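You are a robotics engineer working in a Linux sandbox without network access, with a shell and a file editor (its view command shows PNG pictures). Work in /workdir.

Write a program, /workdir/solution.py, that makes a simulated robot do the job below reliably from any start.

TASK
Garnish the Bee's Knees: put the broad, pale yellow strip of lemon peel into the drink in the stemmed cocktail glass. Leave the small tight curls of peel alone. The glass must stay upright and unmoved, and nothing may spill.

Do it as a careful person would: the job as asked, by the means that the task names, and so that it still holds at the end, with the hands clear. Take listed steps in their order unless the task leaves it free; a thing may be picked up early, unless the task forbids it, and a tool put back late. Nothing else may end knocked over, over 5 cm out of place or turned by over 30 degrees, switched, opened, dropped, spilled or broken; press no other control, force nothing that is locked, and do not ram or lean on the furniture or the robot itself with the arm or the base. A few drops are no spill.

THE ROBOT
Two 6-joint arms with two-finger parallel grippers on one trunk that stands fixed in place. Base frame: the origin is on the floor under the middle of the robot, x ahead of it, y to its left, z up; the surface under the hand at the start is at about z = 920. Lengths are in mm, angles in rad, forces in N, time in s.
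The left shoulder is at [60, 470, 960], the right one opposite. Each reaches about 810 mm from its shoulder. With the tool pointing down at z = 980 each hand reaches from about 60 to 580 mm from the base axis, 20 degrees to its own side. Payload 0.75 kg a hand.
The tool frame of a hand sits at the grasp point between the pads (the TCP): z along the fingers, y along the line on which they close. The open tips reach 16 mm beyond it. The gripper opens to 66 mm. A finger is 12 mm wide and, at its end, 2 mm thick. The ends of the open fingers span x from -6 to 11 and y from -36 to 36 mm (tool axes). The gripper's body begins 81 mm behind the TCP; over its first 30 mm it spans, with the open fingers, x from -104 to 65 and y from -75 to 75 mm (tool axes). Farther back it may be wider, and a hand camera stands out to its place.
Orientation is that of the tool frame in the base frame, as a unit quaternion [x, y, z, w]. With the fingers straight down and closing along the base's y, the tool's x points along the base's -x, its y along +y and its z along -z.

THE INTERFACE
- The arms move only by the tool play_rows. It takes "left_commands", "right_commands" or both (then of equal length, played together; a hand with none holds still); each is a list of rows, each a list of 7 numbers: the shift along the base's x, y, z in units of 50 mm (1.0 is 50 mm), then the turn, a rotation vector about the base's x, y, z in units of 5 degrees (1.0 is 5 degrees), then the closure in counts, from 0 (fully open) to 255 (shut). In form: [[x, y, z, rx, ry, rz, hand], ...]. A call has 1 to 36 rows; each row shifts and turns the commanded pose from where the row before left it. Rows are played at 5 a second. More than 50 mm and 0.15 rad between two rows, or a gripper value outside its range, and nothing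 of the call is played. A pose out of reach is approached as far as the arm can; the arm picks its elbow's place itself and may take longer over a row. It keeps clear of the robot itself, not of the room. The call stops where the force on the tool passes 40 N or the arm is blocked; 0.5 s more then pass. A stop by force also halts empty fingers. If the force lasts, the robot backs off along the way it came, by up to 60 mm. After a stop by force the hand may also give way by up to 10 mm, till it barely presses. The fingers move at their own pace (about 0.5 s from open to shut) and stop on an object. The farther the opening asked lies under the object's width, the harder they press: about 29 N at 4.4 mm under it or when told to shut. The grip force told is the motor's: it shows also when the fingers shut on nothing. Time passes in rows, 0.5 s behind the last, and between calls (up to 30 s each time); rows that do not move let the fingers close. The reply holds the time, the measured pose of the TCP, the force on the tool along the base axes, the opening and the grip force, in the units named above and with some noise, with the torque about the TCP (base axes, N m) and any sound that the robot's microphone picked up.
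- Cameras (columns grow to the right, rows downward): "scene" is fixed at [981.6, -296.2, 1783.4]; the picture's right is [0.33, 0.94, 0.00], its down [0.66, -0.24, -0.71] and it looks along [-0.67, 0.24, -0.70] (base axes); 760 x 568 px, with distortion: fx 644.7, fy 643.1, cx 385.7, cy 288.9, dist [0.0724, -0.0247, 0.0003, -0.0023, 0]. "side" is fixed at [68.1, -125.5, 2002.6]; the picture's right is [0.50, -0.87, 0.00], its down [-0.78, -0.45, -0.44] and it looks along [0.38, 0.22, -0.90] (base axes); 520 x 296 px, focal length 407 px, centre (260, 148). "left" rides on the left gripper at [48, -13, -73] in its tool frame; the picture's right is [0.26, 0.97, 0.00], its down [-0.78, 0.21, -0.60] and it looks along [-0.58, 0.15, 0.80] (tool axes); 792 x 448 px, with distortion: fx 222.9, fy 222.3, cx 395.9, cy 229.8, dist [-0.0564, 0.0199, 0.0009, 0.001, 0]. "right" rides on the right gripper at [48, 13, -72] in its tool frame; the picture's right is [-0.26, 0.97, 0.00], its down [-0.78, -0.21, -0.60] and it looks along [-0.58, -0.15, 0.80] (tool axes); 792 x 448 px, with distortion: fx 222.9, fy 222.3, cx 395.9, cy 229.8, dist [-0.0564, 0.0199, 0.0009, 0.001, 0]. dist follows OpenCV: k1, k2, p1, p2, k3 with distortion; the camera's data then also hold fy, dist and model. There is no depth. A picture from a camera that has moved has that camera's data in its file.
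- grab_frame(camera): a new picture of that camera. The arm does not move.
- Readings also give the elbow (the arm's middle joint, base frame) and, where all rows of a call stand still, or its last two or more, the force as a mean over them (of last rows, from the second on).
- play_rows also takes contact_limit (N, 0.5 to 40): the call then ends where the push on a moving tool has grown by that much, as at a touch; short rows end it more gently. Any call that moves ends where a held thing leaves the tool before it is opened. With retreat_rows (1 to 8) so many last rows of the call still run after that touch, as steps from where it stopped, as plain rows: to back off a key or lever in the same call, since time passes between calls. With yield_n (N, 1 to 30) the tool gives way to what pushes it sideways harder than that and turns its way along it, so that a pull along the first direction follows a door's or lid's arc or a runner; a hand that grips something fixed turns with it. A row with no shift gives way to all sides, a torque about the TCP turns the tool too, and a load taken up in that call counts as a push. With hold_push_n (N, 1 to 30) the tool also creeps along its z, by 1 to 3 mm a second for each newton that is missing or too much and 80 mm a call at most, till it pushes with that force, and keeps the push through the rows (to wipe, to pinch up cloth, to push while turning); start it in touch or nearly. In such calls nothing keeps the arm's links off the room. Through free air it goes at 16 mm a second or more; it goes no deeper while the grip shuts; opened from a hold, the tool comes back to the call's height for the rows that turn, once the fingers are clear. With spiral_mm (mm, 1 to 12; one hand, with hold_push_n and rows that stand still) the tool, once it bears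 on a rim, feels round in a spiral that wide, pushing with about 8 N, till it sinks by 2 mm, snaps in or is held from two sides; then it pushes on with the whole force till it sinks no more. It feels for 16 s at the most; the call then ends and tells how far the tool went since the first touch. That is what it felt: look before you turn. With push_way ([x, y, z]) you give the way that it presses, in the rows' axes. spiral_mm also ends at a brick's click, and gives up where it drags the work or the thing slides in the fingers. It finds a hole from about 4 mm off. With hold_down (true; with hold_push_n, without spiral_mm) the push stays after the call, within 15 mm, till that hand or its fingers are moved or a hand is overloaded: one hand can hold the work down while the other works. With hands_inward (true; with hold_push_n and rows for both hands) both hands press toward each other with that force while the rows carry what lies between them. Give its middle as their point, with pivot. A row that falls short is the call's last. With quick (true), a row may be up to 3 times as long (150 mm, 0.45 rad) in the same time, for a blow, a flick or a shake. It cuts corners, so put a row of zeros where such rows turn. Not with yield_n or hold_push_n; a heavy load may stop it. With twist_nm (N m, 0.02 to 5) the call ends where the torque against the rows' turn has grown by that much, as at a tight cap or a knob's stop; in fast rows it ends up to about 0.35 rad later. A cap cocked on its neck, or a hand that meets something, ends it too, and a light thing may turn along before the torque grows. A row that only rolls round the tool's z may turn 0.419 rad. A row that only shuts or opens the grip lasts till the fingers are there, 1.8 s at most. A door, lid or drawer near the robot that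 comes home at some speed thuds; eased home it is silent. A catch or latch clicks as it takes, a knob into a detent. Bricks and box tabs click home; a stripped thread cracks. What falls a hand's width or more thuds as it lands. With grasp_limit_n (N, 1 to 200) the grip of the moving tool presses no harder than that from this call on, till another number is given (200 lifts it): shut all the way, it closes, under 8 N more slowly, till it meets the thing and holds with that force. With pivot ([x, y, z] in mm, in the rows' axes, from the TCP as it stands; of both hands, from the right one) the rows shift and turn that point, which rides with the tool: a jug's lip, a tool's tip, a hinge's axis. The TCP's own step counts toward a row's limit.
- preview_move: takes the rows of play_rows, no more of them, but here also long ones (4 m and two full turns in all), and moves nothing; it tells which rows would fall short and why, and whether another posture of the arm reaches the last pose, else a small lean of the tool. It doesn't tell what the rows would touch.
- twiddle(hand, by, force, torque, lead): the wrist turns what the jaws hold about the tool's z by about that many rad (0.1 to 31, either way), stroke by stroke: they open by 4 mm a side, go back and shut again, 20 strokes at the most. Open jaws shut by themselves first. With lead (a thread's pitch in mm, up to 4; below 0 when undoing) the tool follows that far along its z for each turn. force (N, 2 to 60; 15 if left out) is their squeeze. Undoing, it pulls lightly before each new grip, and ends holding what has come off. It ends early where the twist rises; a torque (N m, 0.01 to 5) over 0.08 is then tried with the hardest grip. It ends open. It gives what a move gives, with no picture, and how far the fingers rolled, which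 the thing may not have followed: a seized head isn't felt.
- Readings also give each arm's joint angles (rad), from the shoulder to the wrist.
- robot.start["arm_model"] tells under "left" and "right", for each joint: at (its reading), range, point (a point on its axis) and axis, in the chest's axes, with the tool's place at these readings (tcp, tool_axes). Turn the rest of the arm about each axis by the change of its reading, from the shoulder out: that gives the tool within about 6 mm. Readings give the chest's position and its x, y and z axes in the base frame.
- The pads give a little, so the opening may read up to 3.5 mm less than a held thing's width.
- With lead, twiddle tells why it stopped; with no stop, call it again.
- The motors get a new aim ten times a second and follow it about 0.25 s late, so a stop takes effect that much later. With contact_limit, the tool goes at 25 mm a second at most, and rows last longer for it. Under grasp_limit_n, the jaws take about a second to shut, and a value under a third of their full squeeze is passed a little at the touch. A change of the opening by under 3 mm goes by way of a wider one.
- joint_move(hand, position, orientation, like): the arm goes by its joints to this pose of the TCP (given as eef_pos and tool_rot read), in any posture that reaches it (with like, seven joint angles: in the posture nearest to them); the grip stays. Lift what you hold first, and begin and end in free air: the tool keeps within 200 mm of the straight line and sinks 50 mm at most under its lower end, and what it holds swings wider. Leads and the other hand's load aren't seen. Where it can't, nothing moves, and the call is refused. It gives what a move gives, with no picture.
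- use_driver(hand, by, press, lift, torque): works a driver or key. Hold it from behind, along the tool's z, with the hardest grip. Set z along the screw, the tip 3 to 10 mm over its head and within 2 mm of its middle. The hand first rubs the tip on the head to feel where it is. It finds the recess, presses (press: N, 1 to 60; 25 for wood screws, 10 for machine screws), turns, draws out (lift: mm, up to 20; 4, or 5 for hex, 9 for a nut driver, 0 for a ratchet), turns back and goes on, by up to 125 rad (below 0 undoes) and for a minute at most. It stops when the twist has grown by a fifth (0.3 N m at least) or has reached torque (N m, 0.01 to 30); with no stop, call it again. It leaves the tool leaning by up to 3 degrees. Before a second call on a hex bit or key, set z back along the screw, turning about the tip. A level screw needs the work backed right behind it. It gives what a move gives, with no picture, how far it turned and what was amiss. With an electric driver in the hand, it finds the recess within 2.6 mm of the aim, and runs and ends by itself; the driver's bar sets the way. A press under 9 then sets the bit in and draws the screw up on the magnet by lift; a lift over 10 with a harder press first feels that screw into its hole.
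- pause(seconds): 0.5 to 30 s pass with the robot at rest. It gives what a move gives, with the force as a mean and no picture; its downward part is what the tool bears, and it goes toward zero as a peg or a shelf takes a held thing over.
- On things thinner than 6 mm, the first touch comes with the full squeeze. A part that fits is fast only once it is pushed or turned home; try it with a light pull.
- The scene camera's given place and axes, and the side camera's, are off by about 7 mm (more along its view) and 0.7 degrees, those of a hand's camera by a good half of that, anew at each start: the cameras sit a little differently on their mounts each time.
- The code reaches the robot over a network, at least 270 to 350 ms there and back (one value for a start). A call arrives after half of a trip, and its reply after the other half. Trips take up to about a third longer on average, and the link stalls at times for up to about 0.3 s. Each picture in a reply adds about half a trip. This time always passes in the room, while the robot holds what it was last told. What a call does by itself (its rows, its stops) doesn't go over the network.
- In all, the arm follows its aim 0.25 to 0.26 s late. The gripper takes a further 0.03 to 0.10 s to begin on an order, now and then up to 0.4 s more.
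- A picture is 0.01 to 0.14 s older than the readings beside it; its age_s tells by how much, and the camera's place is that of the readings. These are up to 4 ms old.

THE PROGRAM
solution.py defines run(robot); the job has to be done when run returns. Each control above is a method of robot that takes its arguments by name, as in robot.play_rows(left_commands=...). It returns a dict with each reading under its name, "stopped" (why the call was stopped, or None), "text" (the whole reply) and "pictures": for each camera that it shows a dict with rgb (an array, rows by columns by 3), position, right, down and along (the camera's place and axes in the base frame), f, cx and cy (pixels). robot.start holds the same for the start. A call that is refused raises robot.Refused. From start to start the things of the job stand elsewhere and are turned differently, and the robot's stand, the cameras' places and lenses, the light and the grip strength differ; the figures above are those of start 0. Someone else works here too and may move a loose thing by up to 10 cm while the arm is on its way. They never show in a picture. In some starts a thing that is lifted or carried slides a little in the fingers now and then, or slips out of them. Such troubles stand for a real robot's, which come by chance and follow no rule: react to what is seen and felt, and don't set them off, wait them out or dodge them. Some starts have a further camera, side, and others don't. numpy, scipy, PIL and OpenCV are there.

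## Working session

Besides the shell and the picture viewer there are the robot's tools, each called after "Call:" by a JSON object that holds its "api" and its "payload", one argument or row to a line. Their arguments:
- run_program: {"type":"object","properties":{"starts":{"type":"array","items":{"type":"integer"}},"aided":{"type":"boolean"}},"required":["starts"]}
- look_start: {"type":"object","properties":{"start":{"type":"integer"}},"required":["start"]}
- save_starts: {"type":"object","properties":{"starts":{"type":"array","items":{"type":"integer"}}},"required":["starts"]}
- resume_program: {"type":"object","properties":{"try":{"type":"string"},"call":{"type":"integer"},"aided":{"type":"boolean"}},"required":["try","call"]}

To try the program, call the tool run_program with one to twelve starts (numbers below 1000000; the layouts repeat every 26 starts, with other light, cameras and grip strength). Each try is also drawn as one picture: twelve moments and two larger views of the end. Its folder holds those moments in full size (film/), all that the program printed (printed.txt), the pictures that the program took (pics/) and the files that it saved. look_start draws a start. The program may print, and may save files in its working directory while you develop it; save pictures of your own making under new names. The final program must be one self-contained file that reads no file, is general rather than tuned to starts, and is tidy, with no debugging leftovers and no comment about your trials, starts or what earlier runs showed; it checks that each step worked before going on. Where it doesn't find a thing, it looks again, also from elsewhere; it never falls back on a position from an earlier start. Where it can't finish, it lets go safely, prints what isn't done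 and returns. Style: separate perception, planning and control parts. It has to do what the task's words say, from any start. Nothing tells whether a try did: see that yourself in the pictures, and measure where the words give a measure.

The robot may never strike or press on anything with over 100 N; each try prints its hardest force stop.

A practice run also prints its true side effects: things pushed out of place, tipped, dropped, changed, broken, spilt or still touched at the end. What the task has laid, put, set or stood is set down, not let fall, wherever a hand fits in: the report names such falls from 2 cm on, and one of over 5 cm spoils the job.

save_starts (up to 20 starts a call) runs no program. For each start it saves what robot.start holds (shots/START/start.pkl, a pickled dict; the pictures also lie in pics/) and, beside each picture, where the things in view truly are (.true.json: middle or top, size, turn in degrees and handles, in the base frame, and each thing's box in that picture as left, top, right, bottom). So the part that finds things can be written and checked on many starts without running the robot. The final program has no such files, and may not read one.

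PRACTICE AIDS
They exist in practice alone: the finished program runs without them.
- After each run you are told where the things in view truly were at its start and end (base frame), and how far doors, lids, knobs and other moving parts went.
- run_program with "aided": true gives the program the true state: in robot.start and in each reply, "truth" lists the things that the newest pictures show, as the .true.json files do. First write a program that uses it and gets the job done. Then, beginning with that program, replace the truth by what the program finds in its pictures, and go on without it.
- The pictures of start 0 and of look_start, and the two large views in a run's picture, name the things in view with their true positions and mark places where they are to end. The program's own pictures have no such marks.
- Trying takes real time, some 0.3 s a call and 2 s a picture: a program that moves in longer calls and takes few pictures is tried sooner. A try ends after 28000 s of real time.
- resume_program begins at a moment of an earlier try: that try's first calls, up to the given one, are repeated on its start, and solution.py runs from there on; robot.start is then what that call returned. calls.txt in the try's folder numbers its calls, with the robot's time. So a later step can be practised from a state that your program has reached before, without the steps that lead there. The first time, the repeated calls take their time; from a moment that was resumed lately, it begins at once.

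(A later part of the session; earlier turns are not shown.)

View /workdir/v/a.png

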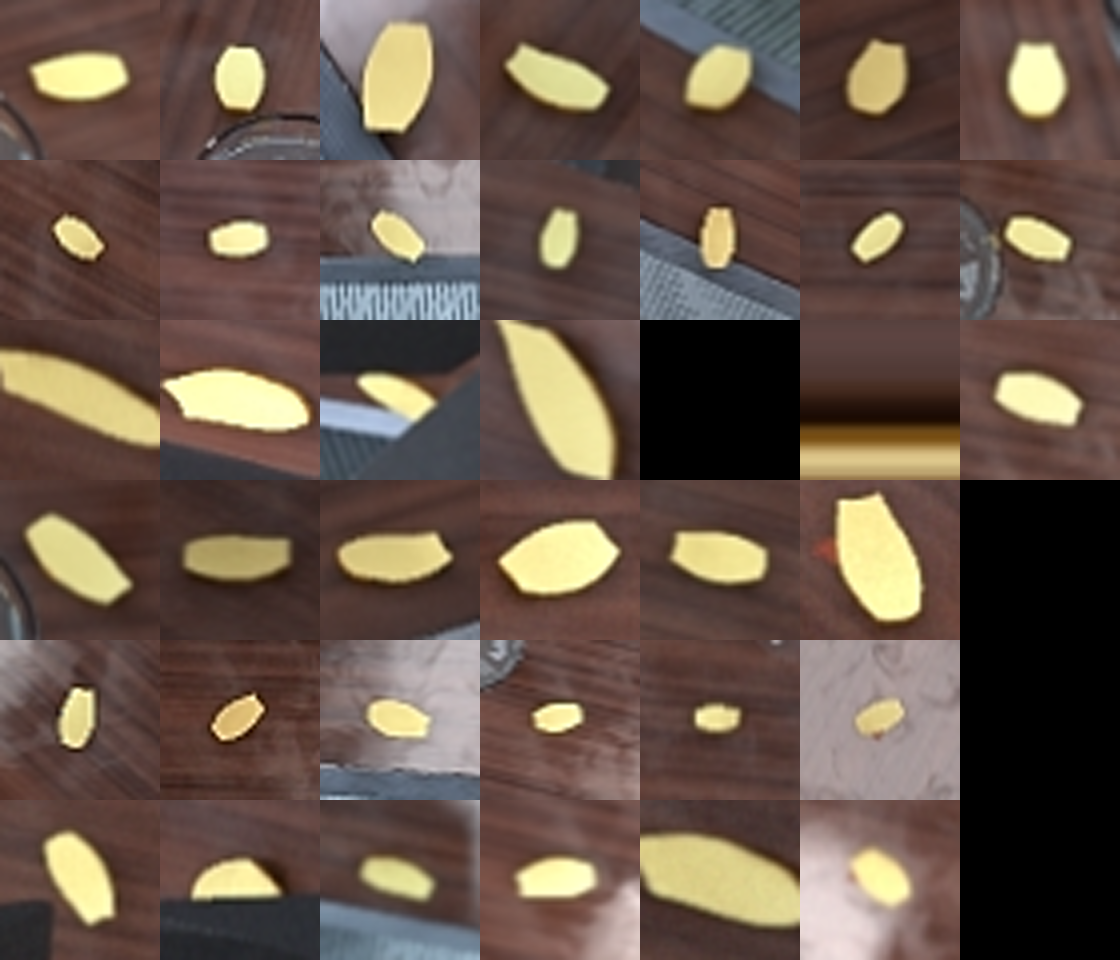

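```bash
cd /workdir; cat > solution.py <<'E'
import numpy as np, pickle, cv2
from scipy.spatial.transform import Rotation as Rot
SH={'left':np.array([60,470,960.]),'right':np.array([60,-470,960.])}
def frame(az,tilt,roll=0):
    R0=np.diag([-1.,1,-1])
    return (Rot.from_euler('z',az)*Rot.from_euler('y',-tilt)).as_matrix()@R0@Rot.from_euler('z',roll).as_matrix()
class Arm:
    def __init__(s,robot,h):
        s.r=robot;s.h=h;s.last=robot.start;s.p,s.R=s.pose();s.g=0
    def pose(s):
        return np.array(s.last[s.h+'_eef_pos']),Rot.from_quat(s.last[s.h+'_tool_rot']).as_matrix()
    def go(s,p,R,g=None,step=30,hold=2,**kw):
        if g is not None:s.g=g
        d=np.array(p)-s.p; w=Rot.from_matrix(R@s.R.T).as_rotvec()
        n=max(1,int(np.ceil(max(np.linalg.norm(d)/step,np.linalg.norm(w)/.12))))
        rows=[[*(d/n/50),*(np.degrees(w)/n/5),s.g]]*n+[[0]*6+[s.g]]*hold
        rows=[[float(x) for x in r] for r in rows]
        s.last=s.r.play_rows(**{s.h+'_commands':rows},**kw)
        s.p=np.array(p,float);s.R=R
        q,Q=s.pose()
        print('go',np.round(p),'err',np.round(q-p,1),np.round(np.degrees(Rot.from_matrix(Q@R.T).as_rotvec()),1),s.last['stopped'],s.last[s.h+'_ft_force'],s.last[s.h+'_width'],list(s.last['pictures']),s.last['time_s'])
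LOG=[]
def snap(robot,c):
    r=robot.grab_frame(camera=c); LOG.append(r); return r
def run(robot):
    T={t['name']:t for t in (robot.start['truth'])} if isinstance(robot.start['truth'],list) else None
    print(robot.start['truth'] if T is None else list(T))
    P=np.array(T['broad lemon twist']['centre']);G=np.array(T['cocktail glass']['centre'])
    a=Arm(robot,'left')
    az=np.arctan2(*(P-SH['left'])[1::-1])
    a.go(P+[0,0,200],frame(az,0)); print(a.last['text'])
    r=snap(robot,'left');print(r['text'],r.keys())
    for h in (120,70,40):
        a.go(P+[0,0,h],frame(az,0)); snap(robot,'left')
    a.go(P+[0,0,40],frame(az,0),g=128);snap(robot,'left')
    a.go(P+[0,0,40],frame(az,0),g=255);snap(robot,'left');snap(robot,'scene')
    a.go(P+[0,0,40],frame(az,0),g=0)
    u=np.array([np.cos(az),np.sin(az),0])
    a.go(P+[0,0,40]-60*u,frame(az,0.3));snap(robot,'left')
    a.go(P+[0,0,25]-120*u,frame(az,0.3));snap(robot,'left')
    a.go(P+[0,0,200]-120*u,frame(az,0.3));snap(robot,'left')
    az=np.arctan2(*(G-SH['left'])[1::-1]);u=np.array([np.cos(az),np.sin(az),0])
    a.go(G+[0,0,170]-60*u,frame(az,0.6));snap(robot,'left')
    a.go(G+[0,0,110]-30*u,frame(az,0.6));snap(robot,'left')
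    a.go(G+[0,0,90],frame(az,0.6));snap(robot,'left');snap(robot,'scene');snap(robot,'side')
    pickle.dump(LOG,open('log.pkl','wb'))
E
```

```text
(no output)
```

Call:
{"api": "run_program", "payload": {
  "starts": [0],
  "aided": true
}}

```text
start 0: the program ran to its end; ended at 36 s after 28 calls; force stops 0; side effects: none; picture: runs/002_start0/film.png
truly, at the start (base frame, mm): broad lemon twist middle [439.0, 142.0, 924.0], turned -101.0 degrees; cocktail glass middle [528.0, 13.0, 979.0], turned -171.0 degrees; lemon wedge middle [373.0, -498.0, 940.0]; lemon half middle [455.0, -455.0, 951.0], turned -90.0 degrees; cutting board middle [430.0, -500.0, 926.0], turned -90.0 degrees; lemon half middle [465.0, -540.0, 951.0], turned -50.0 degrees; cocktail strainer middle [425.0, 630.0, 925.0], turned 110.0 degrees; lemon twist middle [316.0, -264.0, 932.0], turned -79.0 degrees; lemon twist middle [348.0, -267.0, 932.0], turned -90.0 degrees; lemon twist middle [332.0, -252.0, 932.0], turned -89.0 degrees; garnish dish middle [347.0, -260.0, 929.0], turned -90.0 degrees; jigger middle [565.0, 485.0, 978.0], turned -90.0 degrees; lemon middle [557.0, -294.0, 953.0]; lemon middle [534.0, -245.0, 951.0]; lemon dish middle [542.0, -270.0, 939.0], turned -90.0 degrees; coaster middle [360.0, -780.0, 923.0], turned -85.0 degrees
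truly, at the end (base frame, mm): broad lemon twist middle [439.0, 142.0, 924.0], turned -101.0 degrees; cocktail glass middle [528.0, 13.0, 979.0], turned -171.0 degrees; gin bottle middle [670.0, 145.0, 1072.0], turned -120.0 degrees; lemon wedge middle [373.0, -498.0, 940.0]; gin bottle cap middle [670.0, 145.0, 1218.0], turned -120.0 degrees; lemon half middle [455.0, -455.0, 951.0], turned -90.0 degrees; cutting board middle [430.0, -500.0, 926.0], turned -90.0 degrees; lemon half middle [465.0, -540.0, 951.0], turned -50.0 degrees; lemon middle [534.0, -245.0, 951.0]; honey syrup bottle lever middle [691.0, 253.0, 1072.0], turned to 25.0 degrees (shut 0.0, open 135.0); honey syrup bottle bail middle [684.0, 263.0, 1050.0], turned to 160.2 degrees (shut 0.0, open 170.0); honey syrup bottle middle [698.0, 242.0, 1014.0], turned -103.0 degrees; lemon twist middle [316.0, -264.0, 932.0], turned -79.0 degrees; honey syrup bottle stopper middle [677.0, 275.0, 1034.0], turned to -63.8 degrees (shut 0.0, open 180.0); lemon twist middle [348.0, -267.0, 932.0], turned -90.0 degrees; lemon twist middle [332.0, -252.0, 932.0], turned -89.0 degrees
truly, parts that move: honey syrup bottle lever turns from 0 (shut) to 135 (open) degrees: 25 at the start, 25 to 25 on the way, 25 at the end; honey syrup bottle bail turns from 0 (shut) to 170 (open) degrees: 160.2 at the start, 160.2 to 160.2 on the way, 160.2 at the end; honey syrup bottle stopper turns from 0 (shut) to 180 (open) degrees: -63.8 at the start, -63.8 to -63.8 on the way, -63.8 at the end; lemon juice bottle stopper turns from 0 (shut) to 180 (open) degrees: -157.3 at the start, -157.3 to -157.3 on the way, -157.3 at the end
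['broad lemon twist', 'cocktail glass', 'lemon wedge', 'lemon half', 'cutting board', 'cocktail strainer', 'lemon twist', 'garnish dish', 'jigger', 'lemon', 'lemon dish', 'coaster']
go [ 439.  142. 1124.] err [-6.4 18.6  2.5] [-0.3 -0.4  2.3] None [-3.7, 3.2, -1.1] 66.0 [] 3.4
time_s: 3.4
left_eef_pos: [432.6, 160.6, 1126.5]
left_tool_rot: [0.33, 0.944, -0.001, 0.004]
left_ft_force: [-3.7, 3.2, -1.1]
left_moment: [-0.25, -0.17, 0.0]
left_width: 66.0
left_grip_force: 0.1
left_joint angles: [0.693, 0.71, 0.0, 0.229, -0.002, 2.196, 0.019]
left_elbow: [245.1, 315.9, 1149.0]
left hand out of reach, approached as far as the arm can: row 12 (row 12: joint 5 at its end (1 is at the shoulder); short by 22.0 mm and 0.035 rad)
right_eef_pos: [300.2, -469.7, 1158.4]
right_tool_rot: [0.001, 1.0, 0.0, -0.003]
right_ft_force: [-0.2, -2.0, -1.3]
right_moment: [0.06, -0.28, 0.07]
right_width: 66.0
right_grip_force: 0.0
right_joint angles: [0.002, -0.337, 0.0, 1.585, 0.0, 1.902, 0.002]
right_elbow: [17.1, -470.0, 1263.2]
left joints allow a turn about the tool's z of: [2.967, -2.967]
chest position: [-0.0, 0.1, 959.8]
chest axes: [[1.0, 0.0, 0.0], [0.0, 1.0, 0.0], [0.0, 0.0, 1.0]]
taken dict_keys(['stopped', 'text', 'taken', 'truth', 'pictures'])
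go [ 439.  142. 1044.] err [ -7.5  19.  -15.3] [1.3 1.2 2.2] None [19.6, -15.3, 7.0] 66.0 [] 6.0
go [439. 142. 994.] err [ -8.7  19.4 -13.9] [1.1 1.  2.2] None [13.6, -12.9, 3.1] 66.0 [] 8.3
go [439. 142. 964.] err [-9.3 19.8 -7.6] [0.6 0.5 2.1] None [8.9, -8.2, 4.7] 66.0 [] 10.4
go [439. 142. 964.] err [-9.6 20.  -8.2] [0.6 0.5 2.1] None [8.2, -7.0, 4.0] 33.0 [] 12.7
go [439. 142. 964.] err [-9.8 20.2 -8.5] [0.6 0.5 2.1] None [7.6, -6.2, 1.1] 0.0 [] 15.0
go [439. 142. 964.] err [-9.8 20.3 -8.5] [0.6 0.5 2.1] None [1.1, -0.9, 0.3] 66.0 [] 18.1
go [394. 181. 964.] err [-10.8  21.7 -12.7] [0.5 1.4 2. ] None [12.4, -10.0, 0.6] 66.0 [] 20.0
go [348. 221. 949.] err [-10.9  21.2  -9.2] [0.2 1.3 2. ] None [11.6, -7.8, 0.3] 66.0 [] 22.5
go [ 348.  221. 1124.] err [-10.9  19.9  -6.8] [-0.   1.   1.9] None [-3.0, 4.4, -9.2] 66.0 [] 25.7
go [ 485.   55. 1149.] err [-7.6 20.6 -7.8] [-0.8  1.2  2. ] None [-15.0, 16.4, -13.4] 66.0 [] 29.2
go [ 507.   34. 1089.] err [-9.4 19.8 -3.5] [-1.   1.   1.8] None [2.9, -1.8, 6.8] 66.0 [] 31.7
go [ 528.   13. 1069.] err [-10.1  19.7  -9.2] [-0.7  1.2  1.9] None [-19.3, 18.2, -10.5] 66.0 [] 34.1
```

```bash
cd /workdir; ls runs/002_start0 runs/002_start0/pics; cat runs/002_start0/calls.txt | head -40; cat > sheet.py <<'E'
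import sys,cv2,numpy as np,glob
# usage: sheet.py out cols scale files...
out,cols,sc=sys.argv[1],int(sys.argv[2]),float(sys.argv[3]);fs=sys.argv[4:]
ims=[]
for f in fs:
    im=cv2.imread(f); H,W=int(448*sc),int(792*sc)
    k=min(H/im.shape[0],W/im.shape[1]); im=cv2.resize(im,None,fx=k,fy=k,interpolation=cv2.INTER_AREA if k<1 else cv2.INTER_CUBIC)
    c=np.zeros((H,W,3),np.uint8); c[:im.shape[0],:im.shape[1]]=im[:H,:W]
    cv2.putText(c,'/'.join(f.split('/')[-3::2])[:-4],(4,14),0,.45,(0,255,0),1); ims.append(c)
while len(ims)%cols: ims.append(ims[0]*0)
cv2.imwrite(out,np.vstack([np.hstack(ims[i:i+cols]) for i in range(0,len(ims),cols)]))
E
F=($(ls runs/002_start0/pics/*left.png | grep -v 000_)); python sheet.py v/a.png 2 1 ${F[@]:0:6}; python sheet.py v/b.png 2 1 ${F[@]:6:6}
```

```text
runs/002_start0:
calls.txt
film
film.png
log.pkl
pics
printed.txt
solution.py

runs/002_start0/pics:
000_left.json
000_left.png
000_right.json
000_right.png
000_scene.json
000_scene.png
000_side.json
000_side.png
002_left.json
002_left.png
005_left.json
005_left.png
007_left.json
007_left.png
009_left.json
009_left.png
012_left.json
012_left.png
014_left.json
014_left.png
015_scene.json
015_scene.png
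018_left.json
018_left.png
021_left.json
021_left.png
023_left.json
023_left.png
026_left.json
026_left.png
028_left.json
028_left.png
030_left.json
030_left.png
032_scene.json
032_scene.png
033_side.json
033_side.png
1 3.4 s play_rows
2 3.9 s grab_frame
3 6.0 s play_rows
4 6.4 s grab_frame
5 8.3 s play_rows
6 8.7 s grab_frame
7 10.4 s play_rows
8 10.8 s grab_frame
9 12.7 s play_rows
10 13.1 s grab_frame
11 15.0 s play_rows
12 15.4 s grab_frame
13 16.0 s grab_frame
14 18.1 s play_rows
15 20.0 s play_rows
16 20.4 s grab_frame
17 22.5 s play_rows
18 23.0 s grab_frame
19 25.7 s play_rows
20 26.1 s grab_frame
21 29.2 s play_rows
22 29.6 s grab_frame
23 31.7 s play_rows
24 32.1 s grab_frame
25 34.1 s play_rows
26 34.6 s grab_frame
27 35.2 s grab_frame
28 35.9 s grab_frame
```

View /workdir/v/a.png

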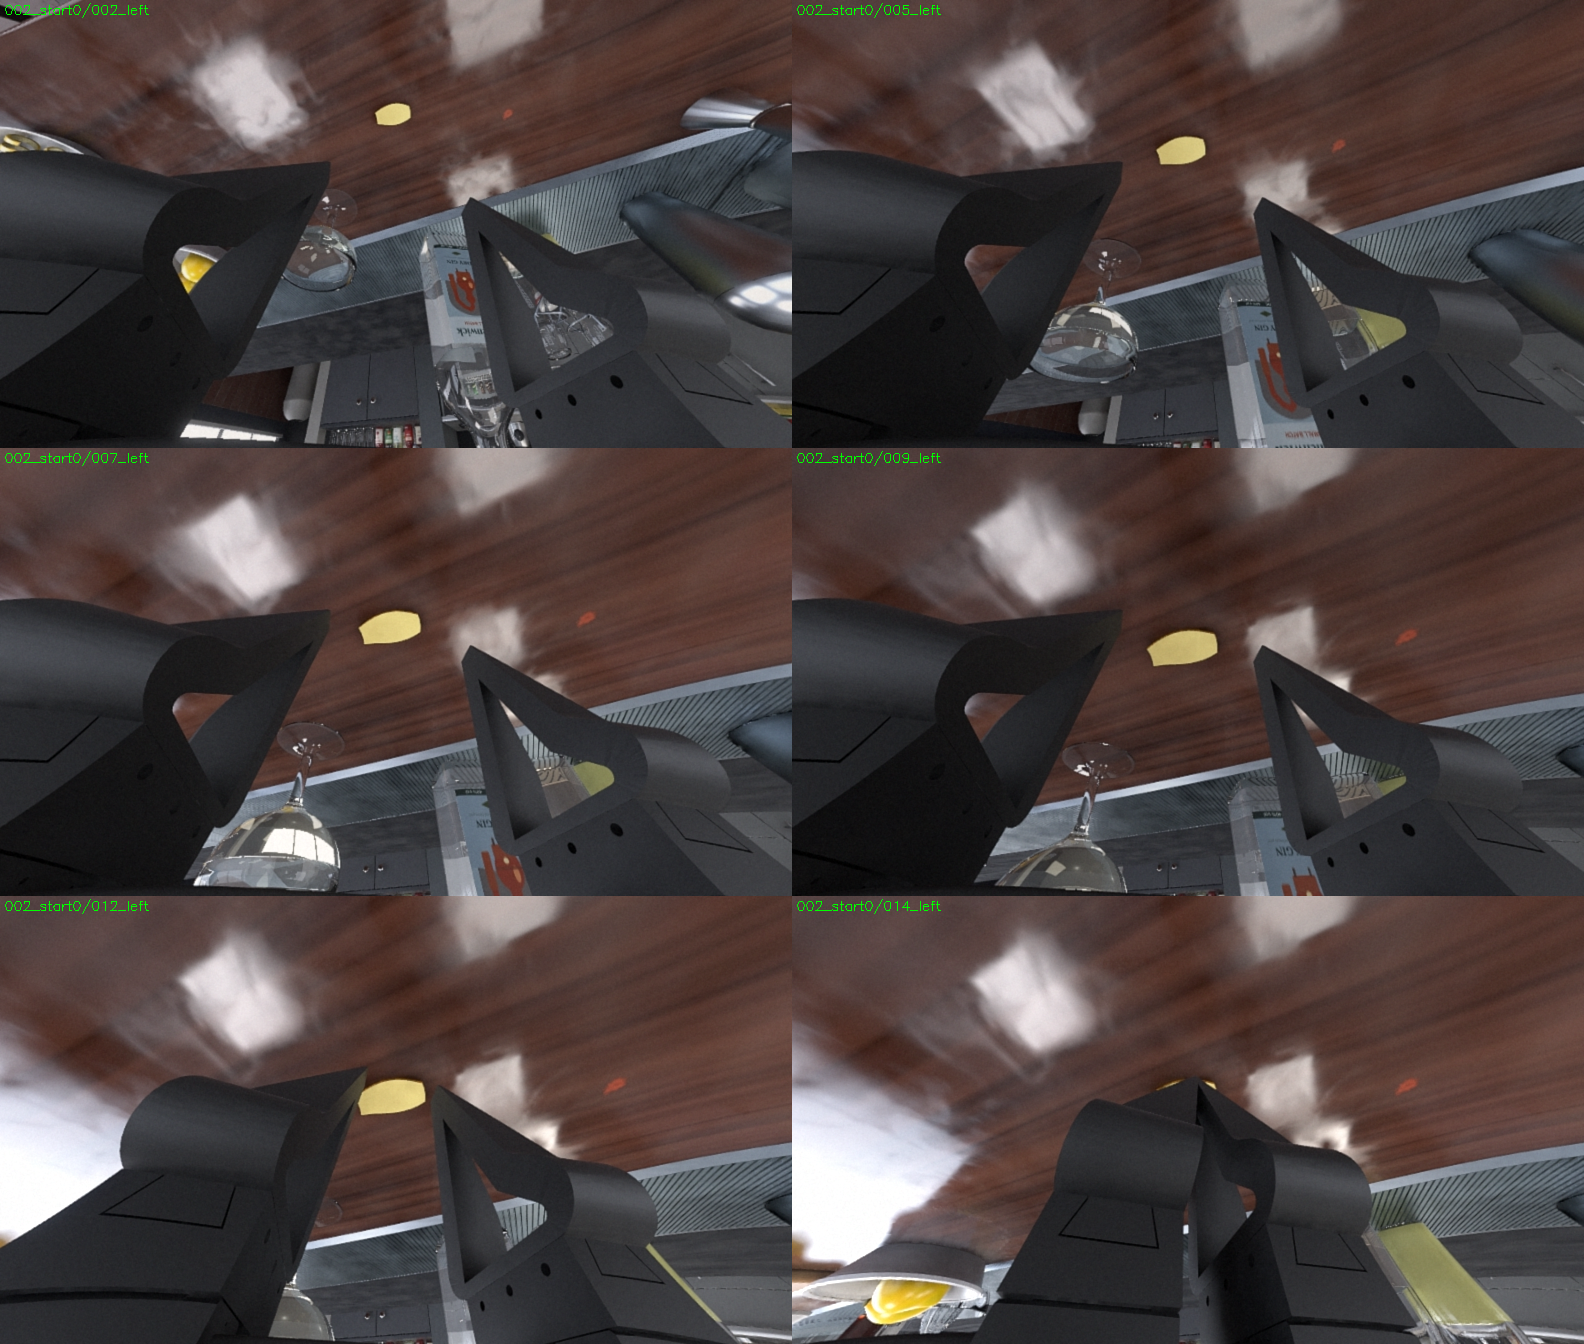

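View /workdir/v/b.png

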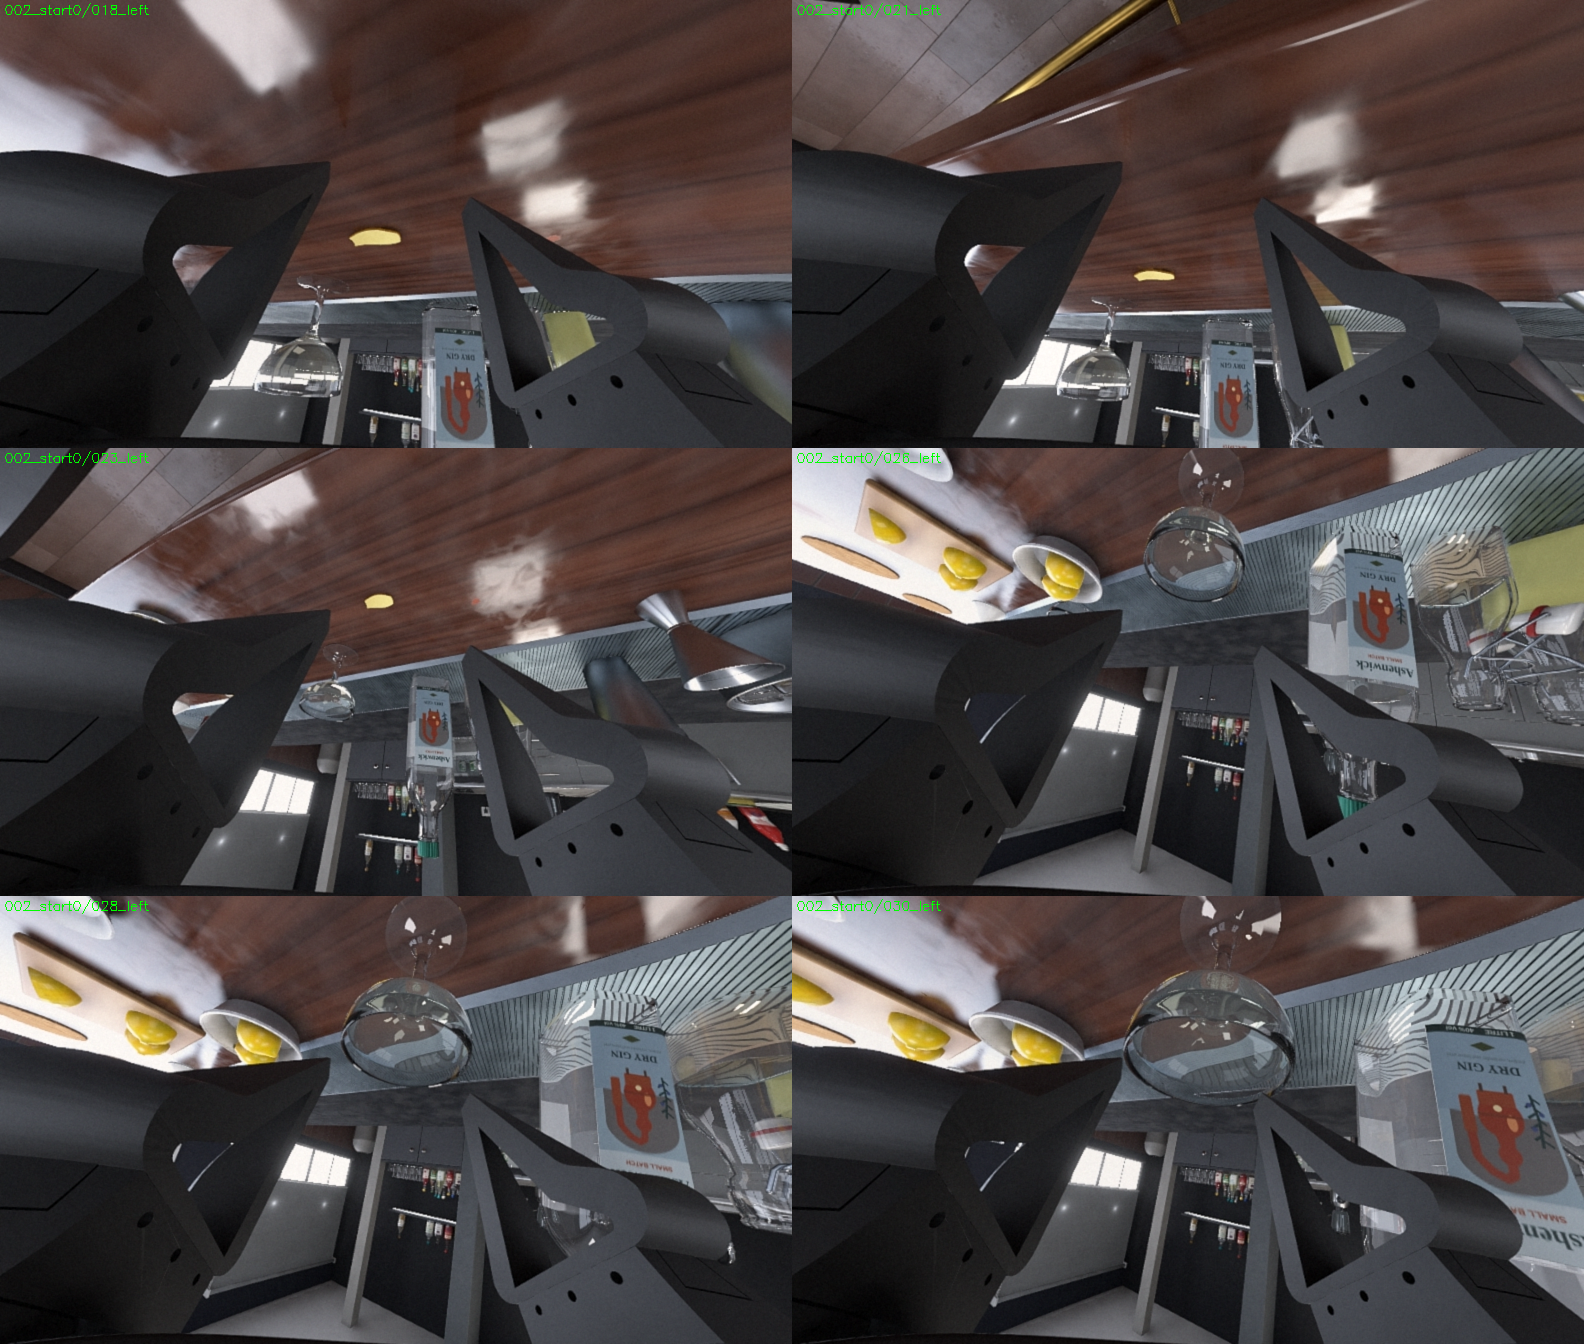

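```bash
cd /workdir; cat > crop.py <<'E'
import sys,cv2,numpy as np
# crop.py out cols w h zoom file:cx:cy ...
out,cols,w,h,z=sys.argv[1],*map(int,sys.argv[2:6])
ims=[]
for a in sys.argv[6:]:
    f,x,y=a.split(':'); im=cv2.getRectSubPix(cv2.imread(f),(w,h),(int(x)-.5,int(y)-.5))
    ims.append(cv2.resize(im,None,fx=z,fy=z,interpolation=cv2.INTER_CUBIC))
while len(ims)%cols: ims.append(ims[0]*0)
cv2.imwrite(out,np.vstack([np.hstack(ims[i:i+cols]) for i in range(0,len(ims),cols)]))
E
P=runs/002_start0/pics; python crop.py v/a.png 2 100 60 7 $P/009_left.png:392:200 $P/018_left.png:375:238 $P/021_left.png:362:275 $P/012_left.png:395:200
python crop.py v/b.png 2 220 220 3 $P/030_left.png:420:110 $P/018_left.png:300:338 $P/032_scene.png:490:400 $P/026_left.png:405:100
```

```text
(no output)
```

View /workdir/v/a.png

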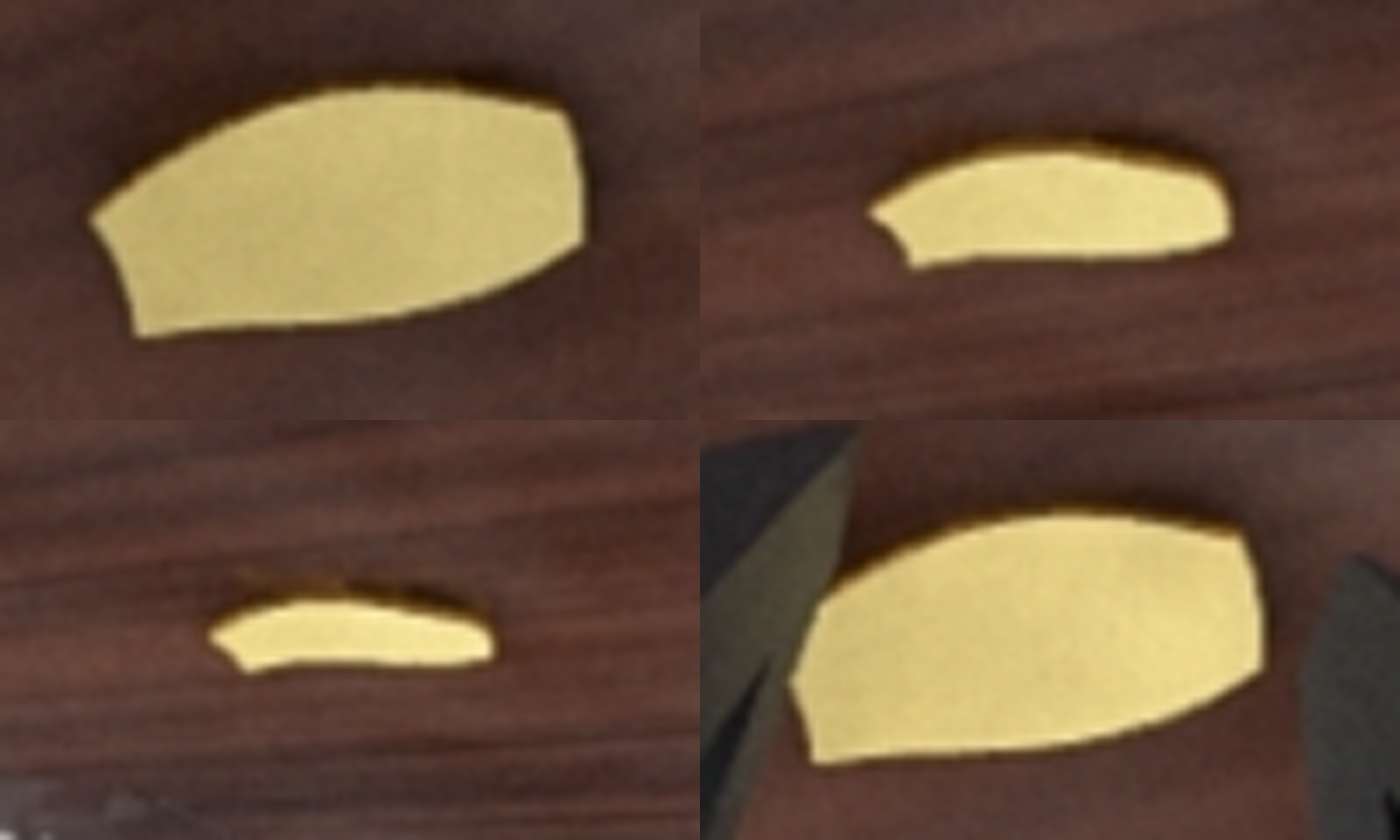

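View /workdir/v/b.png

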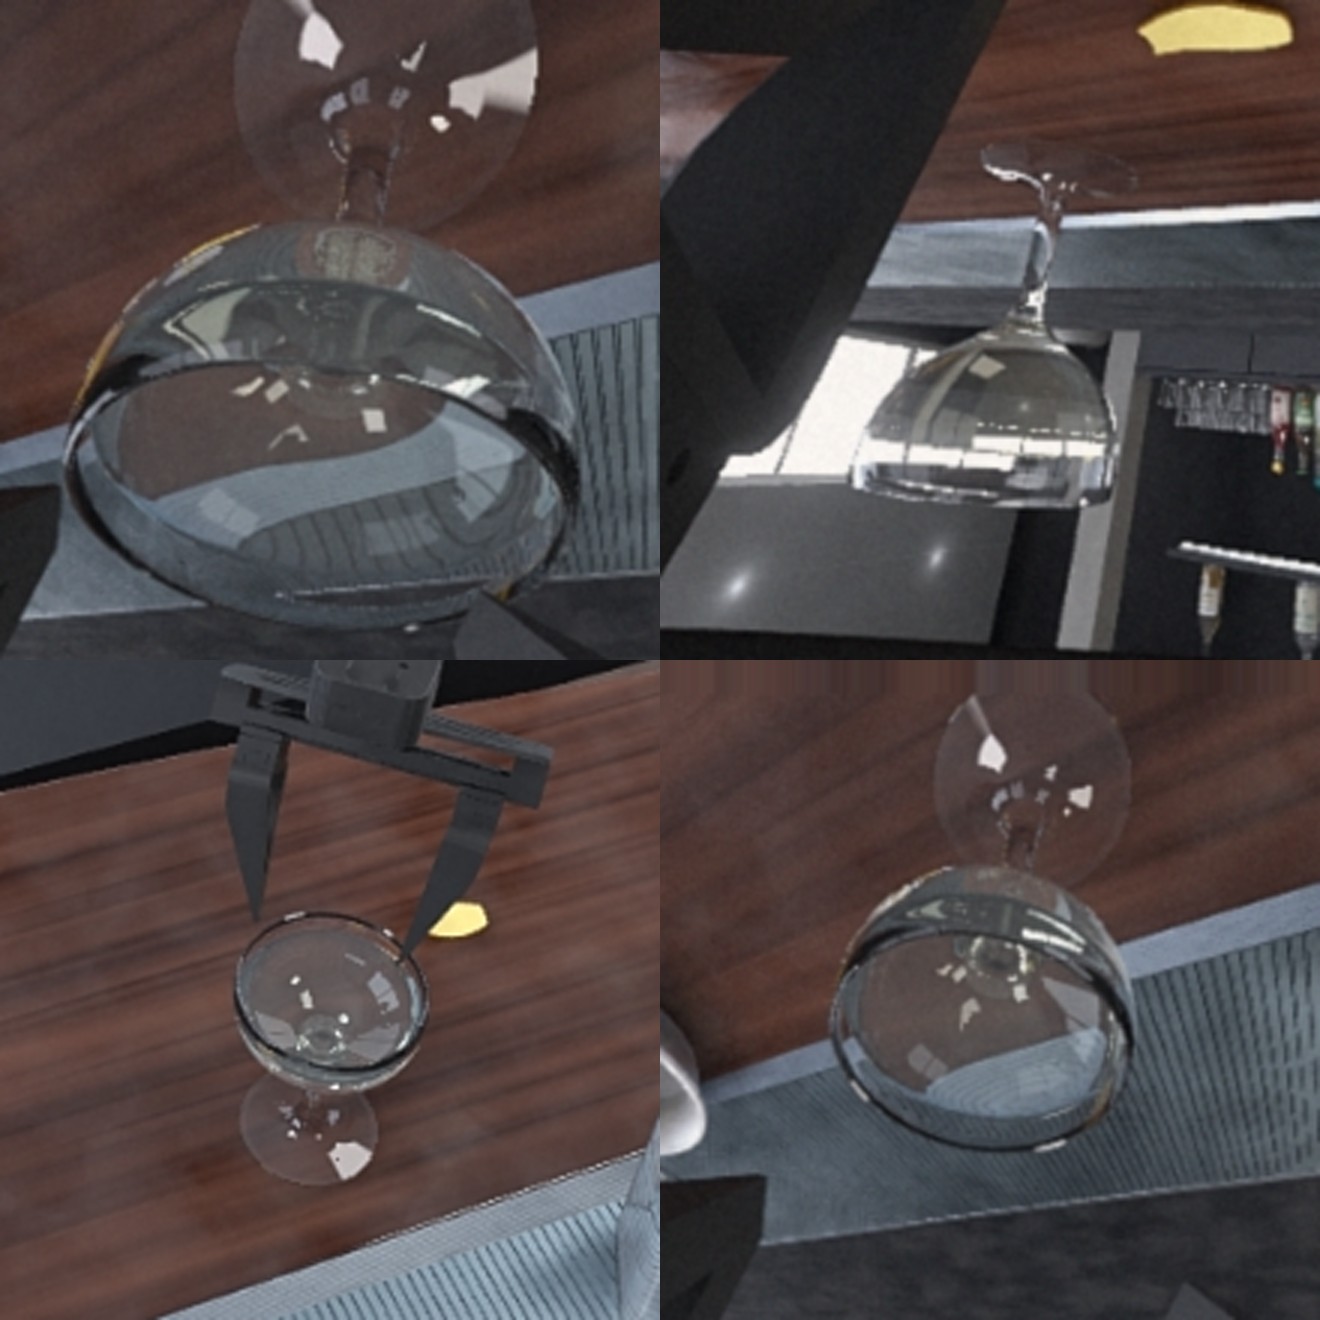

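```bash
cd /workdir; pip list 2>/dev/null | head -30; cat > cam.py <<'E'
import numpy as np,cv2,pickle,json
def K(p): return np.array([[p['f'],0,p['cx']],[0,p.get('fy',p['f']),p['cy']],[0,0,1.]])
def D(p): return np.array(p.get('dist',np.zeros(5)),float)
def Rc(p): return np.array([p['right'],p['down'],p['along']],float)
def proj(p,X):
    X=(np.atleast_2d(X)-p['position'])@Rc(p).T
    return cv2.projectPoints(X.astype(float),np.zeros(3),np.zeros(3),K(p),D(p))[0][:,0]
def circ(c,r,z,n=60):
    a=np.linspace(0,2*np.pi,n,endpoint=False);return np.c_[c[0]+r*np.cos(a),c[1]+r*np.sin(a),np.full(n,z)]
def ray(p,uv):
    q=cv2.undistortPoints(np.array(uv,float).reshape(-1,1,2),K(p),D(p))[:,0]
    d=np.c_[q,np.ones(len(q))]@Rc(p);return d/np.linalg.norm(d,axis=1)[:,None]
E
python - <<'E'
import sys;sys.path.insert(0,'/workdir')
from cam import *
L=pickle.load(open('/workdir/runs/002_start0/log.pkl','rb'))
ims=[]
for r in L:
    (c,p),=r['pictures'].items()
    T={t['name']:t for t in r['truth']}
    im=p['rgb'][:,:,::-1].copy()
    for X in (circ((528,13),44,1038),circ((528,13),34,920),[[439,142,924.]]):
        for u in proj(p,X): cv2.circle(im,(int(round(u[0])),int(round(u[1]))),1,(0,255,0),-1)
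    for n in ('broad lemon twist','cocktail glass'):
        if n in T and 'box' in T[n]: b=T[n]['box'];cv2.rectangle(im,tuple(b[:2]),tuple(b[2:]),(255,0,255))
    if c=='left': ims.append(im)
ims=[ims[i] for i in (0,3,6,8,9,11)]
cv2.imwrite('/workdir/v/a.png',np.vstack([np.hstack(ims[i:i+2]) for i in (0,2,4)]))
print(L[0]['truth'][:2])
E
```

```text
[{'name': 'broad lemon twist', 'centre': [439.0, 142.0, 924.0], 'size': [30.0, 22.0, 27.0], 'yaw': -101.0, 'tilt': 38, 'foot_top_z': [904.0, 944.0]}, {'name': 'cocktail glass', 'centre': [528.0, 13.0, 979.0], 'size': [89.0, 87.0, 118.0], 'yaw': -171.0, 'tilt': 0, 'foot_top_z': [920.0, 1038.0]}]
```

View /workdir/v/a.png

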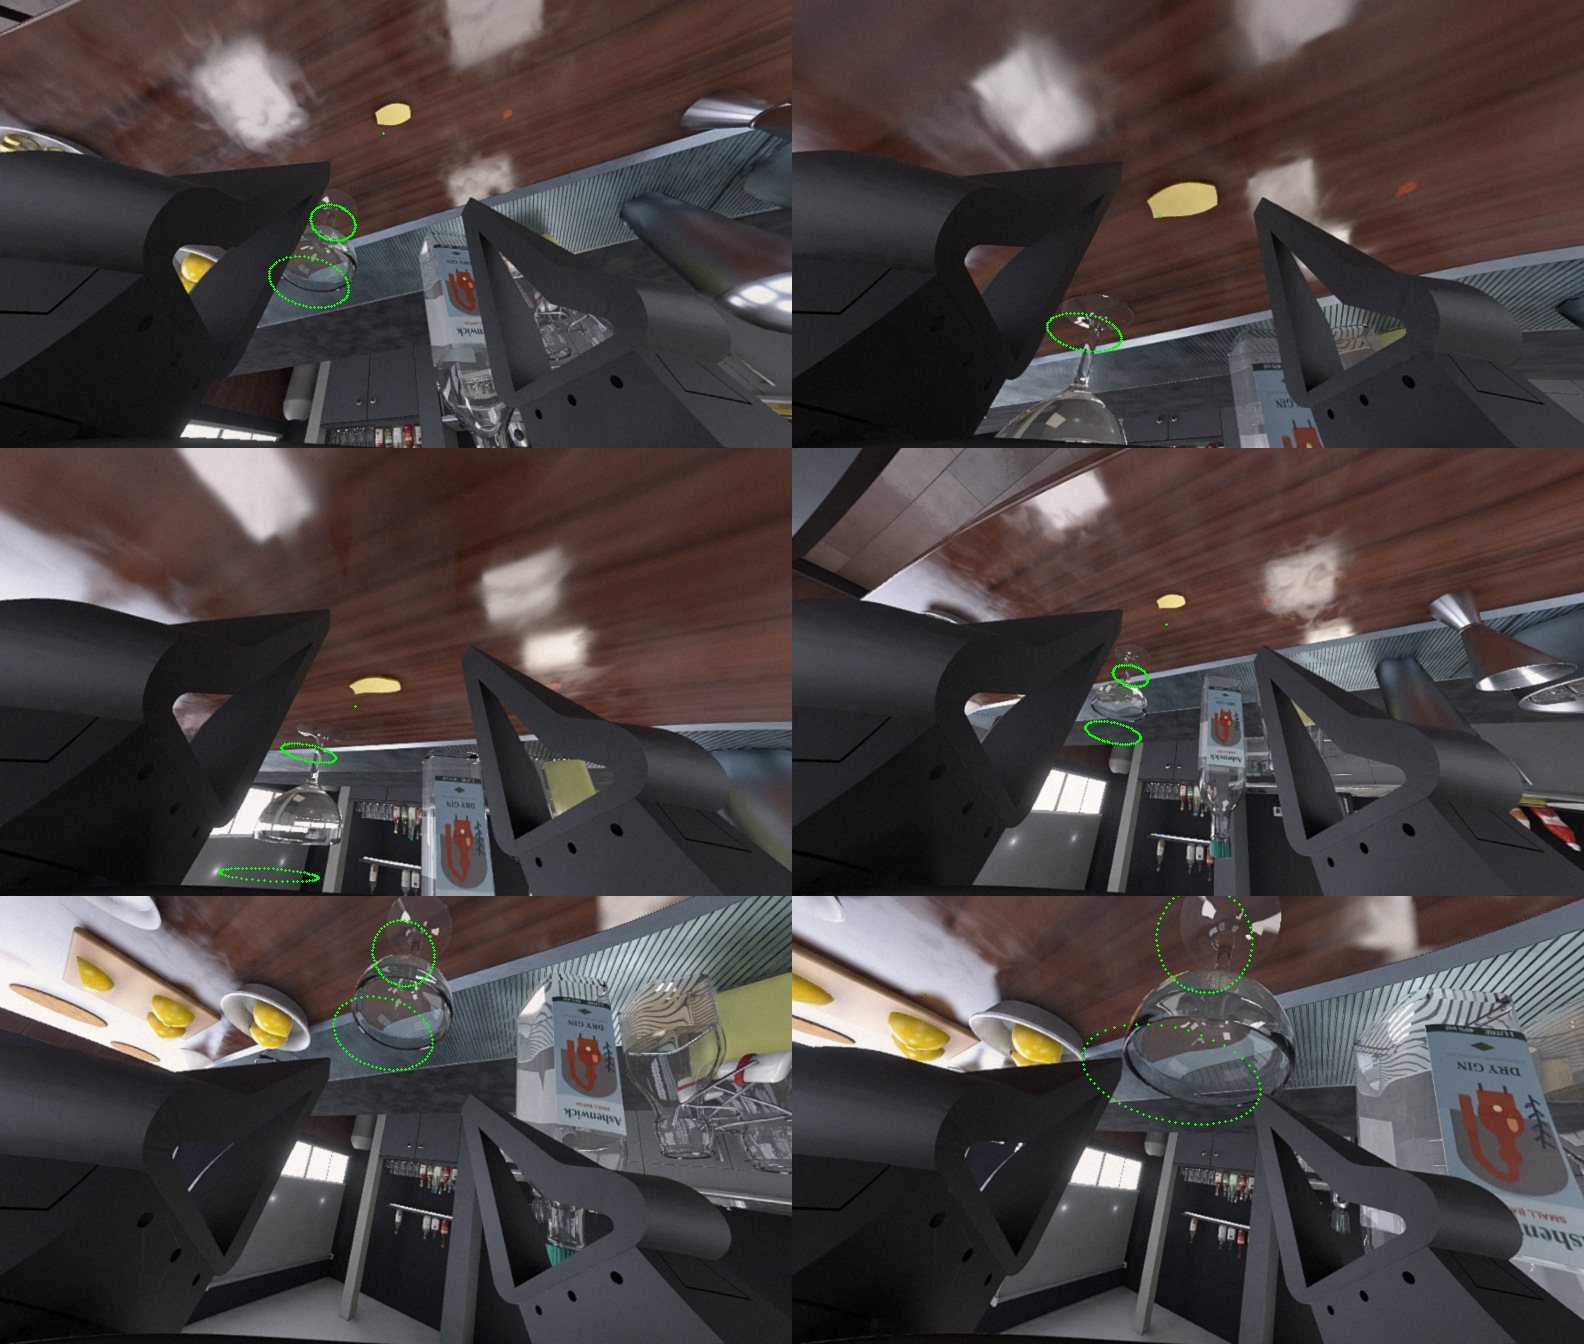

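```bash
cd /workdir; python - <<'E'
import sys;sys.path.insert(0,'/workdir')
from cam import *
from scipy.spatial.transform import Rotation as Rot
ims=[]
for s in range(8):
    d=pickle.load(open(f'/workdir/shots/{s}/start.pkl','rb'))
    for h in('left','right'):
        p=d['pictures'][h];t=np.array(d[h+'_eef_pos']);R=Rot.from_quat(d[h+'_tool_rot']).as_matrix()
        print(s,h,p['f'],p['fy'],p['cx'],p['cy'],p['dist'][:2],np.round(R.T@(p['position']-t),1),np.round(Rc(p)@R,3).ravel())
        im=cv2.resize(cv2.pow(p['rgb'][130:250,280:530,::-1]/255.,.6)*255,None,fx=1.6,fy=1.6,interpolation=cv2.INTER_CUBIC).clip(0,255).astype(np.uint8)
        for u in proj(p,t+np.array([[0,33,16],[0,-33,16],[0,0,16.]])@R.T): cv2.circle(im,(int((u[0]-279.5)*1.6),int((u[1]-129.5)*1.6)),2,(0,255,0),-1)
        ims.append(im)
cv2.imwrite('/workdir/v/a.png',np.vstack([np.hstack(ims[i:i+4]) for i in (0,4,8,12)]))
E
python -c "import torch" ; python -c "import sklearn"; python -c "import cv2;print(cv2.__version__)"; free -g | head -2
```

```text
0 left 222.9 222.3 395.9 229.8 [-0.0564  0.0199] [ 48.7 -11.9 -72.5] [ 0.257  0.967 -0.001 -0.776  0.205 -0.597 -0.577  0.154  0.803]
0 right 222.9 222.3 395.9 229.8 [-0.0564  0.0199] [ 48.3  12.1 -72.2] [-0.255  0.967 -0.    -0.776 -0.205 -0.596 -0.577 -0.152  0.803]
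1 left 222.9 222.3 395.9 229.8 [-0.0564  0.0199] [ 47.4 -12.2 -72.7] [ 0.257  0.967 -0.    -0.777  0.206 -0.595 -0.575  0.153  0.803]
1 right 222.9 222.3 395.9 229.8 [-0.0564  0.0199] [ 48.8  12.7 -72.4] [-0.257  0.966 -0.    -0.777 -0.207 -0.595 -0.575 -0.153  0.804]
2 left 222.9 222.3 395.9 229.8 [-0.0564  0.0199] [ 47.2 -13.2 -72.8] [ 0.255  0.967  0.001 -0.777  0.205 -0.596 -0.576  0.151  0.803]
2 right 222.9 222.3 395.9 229.8 [-0.0564  0.0199] [ 49.   13.1 -72.2] [-0.255  0.967  0.001 -0.775 -0.204 -0.598 -0.578 -0.154  0.802]
3 left 222.9 222.3 395.9 229.8 [-0.0564  0.0199] [ 48.8 -13.5 -72.7] [ 0.256  0.967  0.    -0.775  0.205 -0.598 -0.578  0.153  0.802]
3 right 222.9 222.3 395.9 229.8 [-0.0564  0.0199] [ 47.9  13.1 -72.4] [-0.257  0.966  0.    -0.774 -0.206 -0.599 -0.578 -0.154  0.801]
4 left 222.9 222.3 395.9 229.8 [-0.0564  0.0199] [ 47.4 -12.  -72.4] [ 0.257  0.966 -0.002 -0.776  0.205 -0.596 -0.576  0.155  0.803]
4 right 222.9 222.3 395.9 229.8 [-0.0564  0.0199] [ 49.1  12.7 -72.3] [-0.256  0.967 -0.002 -0.775 -0.207 -0.596 -0.577 -0.151  0.803]
5 left 222.9 222.3 395.9 229.8 [-0.0564  0.0199] [ 49.2 -11.2 -72.5] [ 0.256  0.967 -0.001 -0.775  0.204 -0.598 -0.578  0.153  0.802]
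5 right 222.9 222.3 395.9 229.8 [-0.0564  0.0199] [ 48.3  12.  -72.1] [-0.256  0.967 -0.002 -0.775 -0.206 -0.597 -0.578 -0.152  0.802]
6 left 222.9 222.3 395.9 229.8 [-0.0564  0.0199] [ 49.  -11.7 -72.6] [ 0.257  0.966 -0.002 -0.775  0.205 -0.598 -0.578  0.155  0.801]
6 right 222.9 222.3 395.9 229.8 [-0.0564  0.0199] [ 48.6  11.9 -72.4] [-0.255  0.967 -0.001 -0.776 -0.206 -0.597 -0.577 -0.151  0.802]
7 left 222.9 222.3 395.9 229.8 [-0.0564  0.0199] [ 47.4 -12.9 -72.7] [ 0.257  0.967  0.001 -0.775  0.207 -0.597 -0.578  0.152  0.802]
7 right 222.9 222.3 395.9 229.8 [-0.0564  0.0199] [ 48.9  13.1 -72.5] [-0.255  0.967 -0.    -0.775 -0.204 -0.598 -0.578 -0.152  0.802]
4.12.0
               total        used        free      shared  buff/cache   available
Mem:               3           0           3           0           0           3Traceback (most recent call last):
  File "<string>", line 1, in <module>
    import torch
ModuleNotFoundError: No module named 'torch'
Traceback (most recent call last):
  File "<string>", line 1, in <module>
    import sklearn
ModuleNotFoundError: No module named 'sklearn'
```

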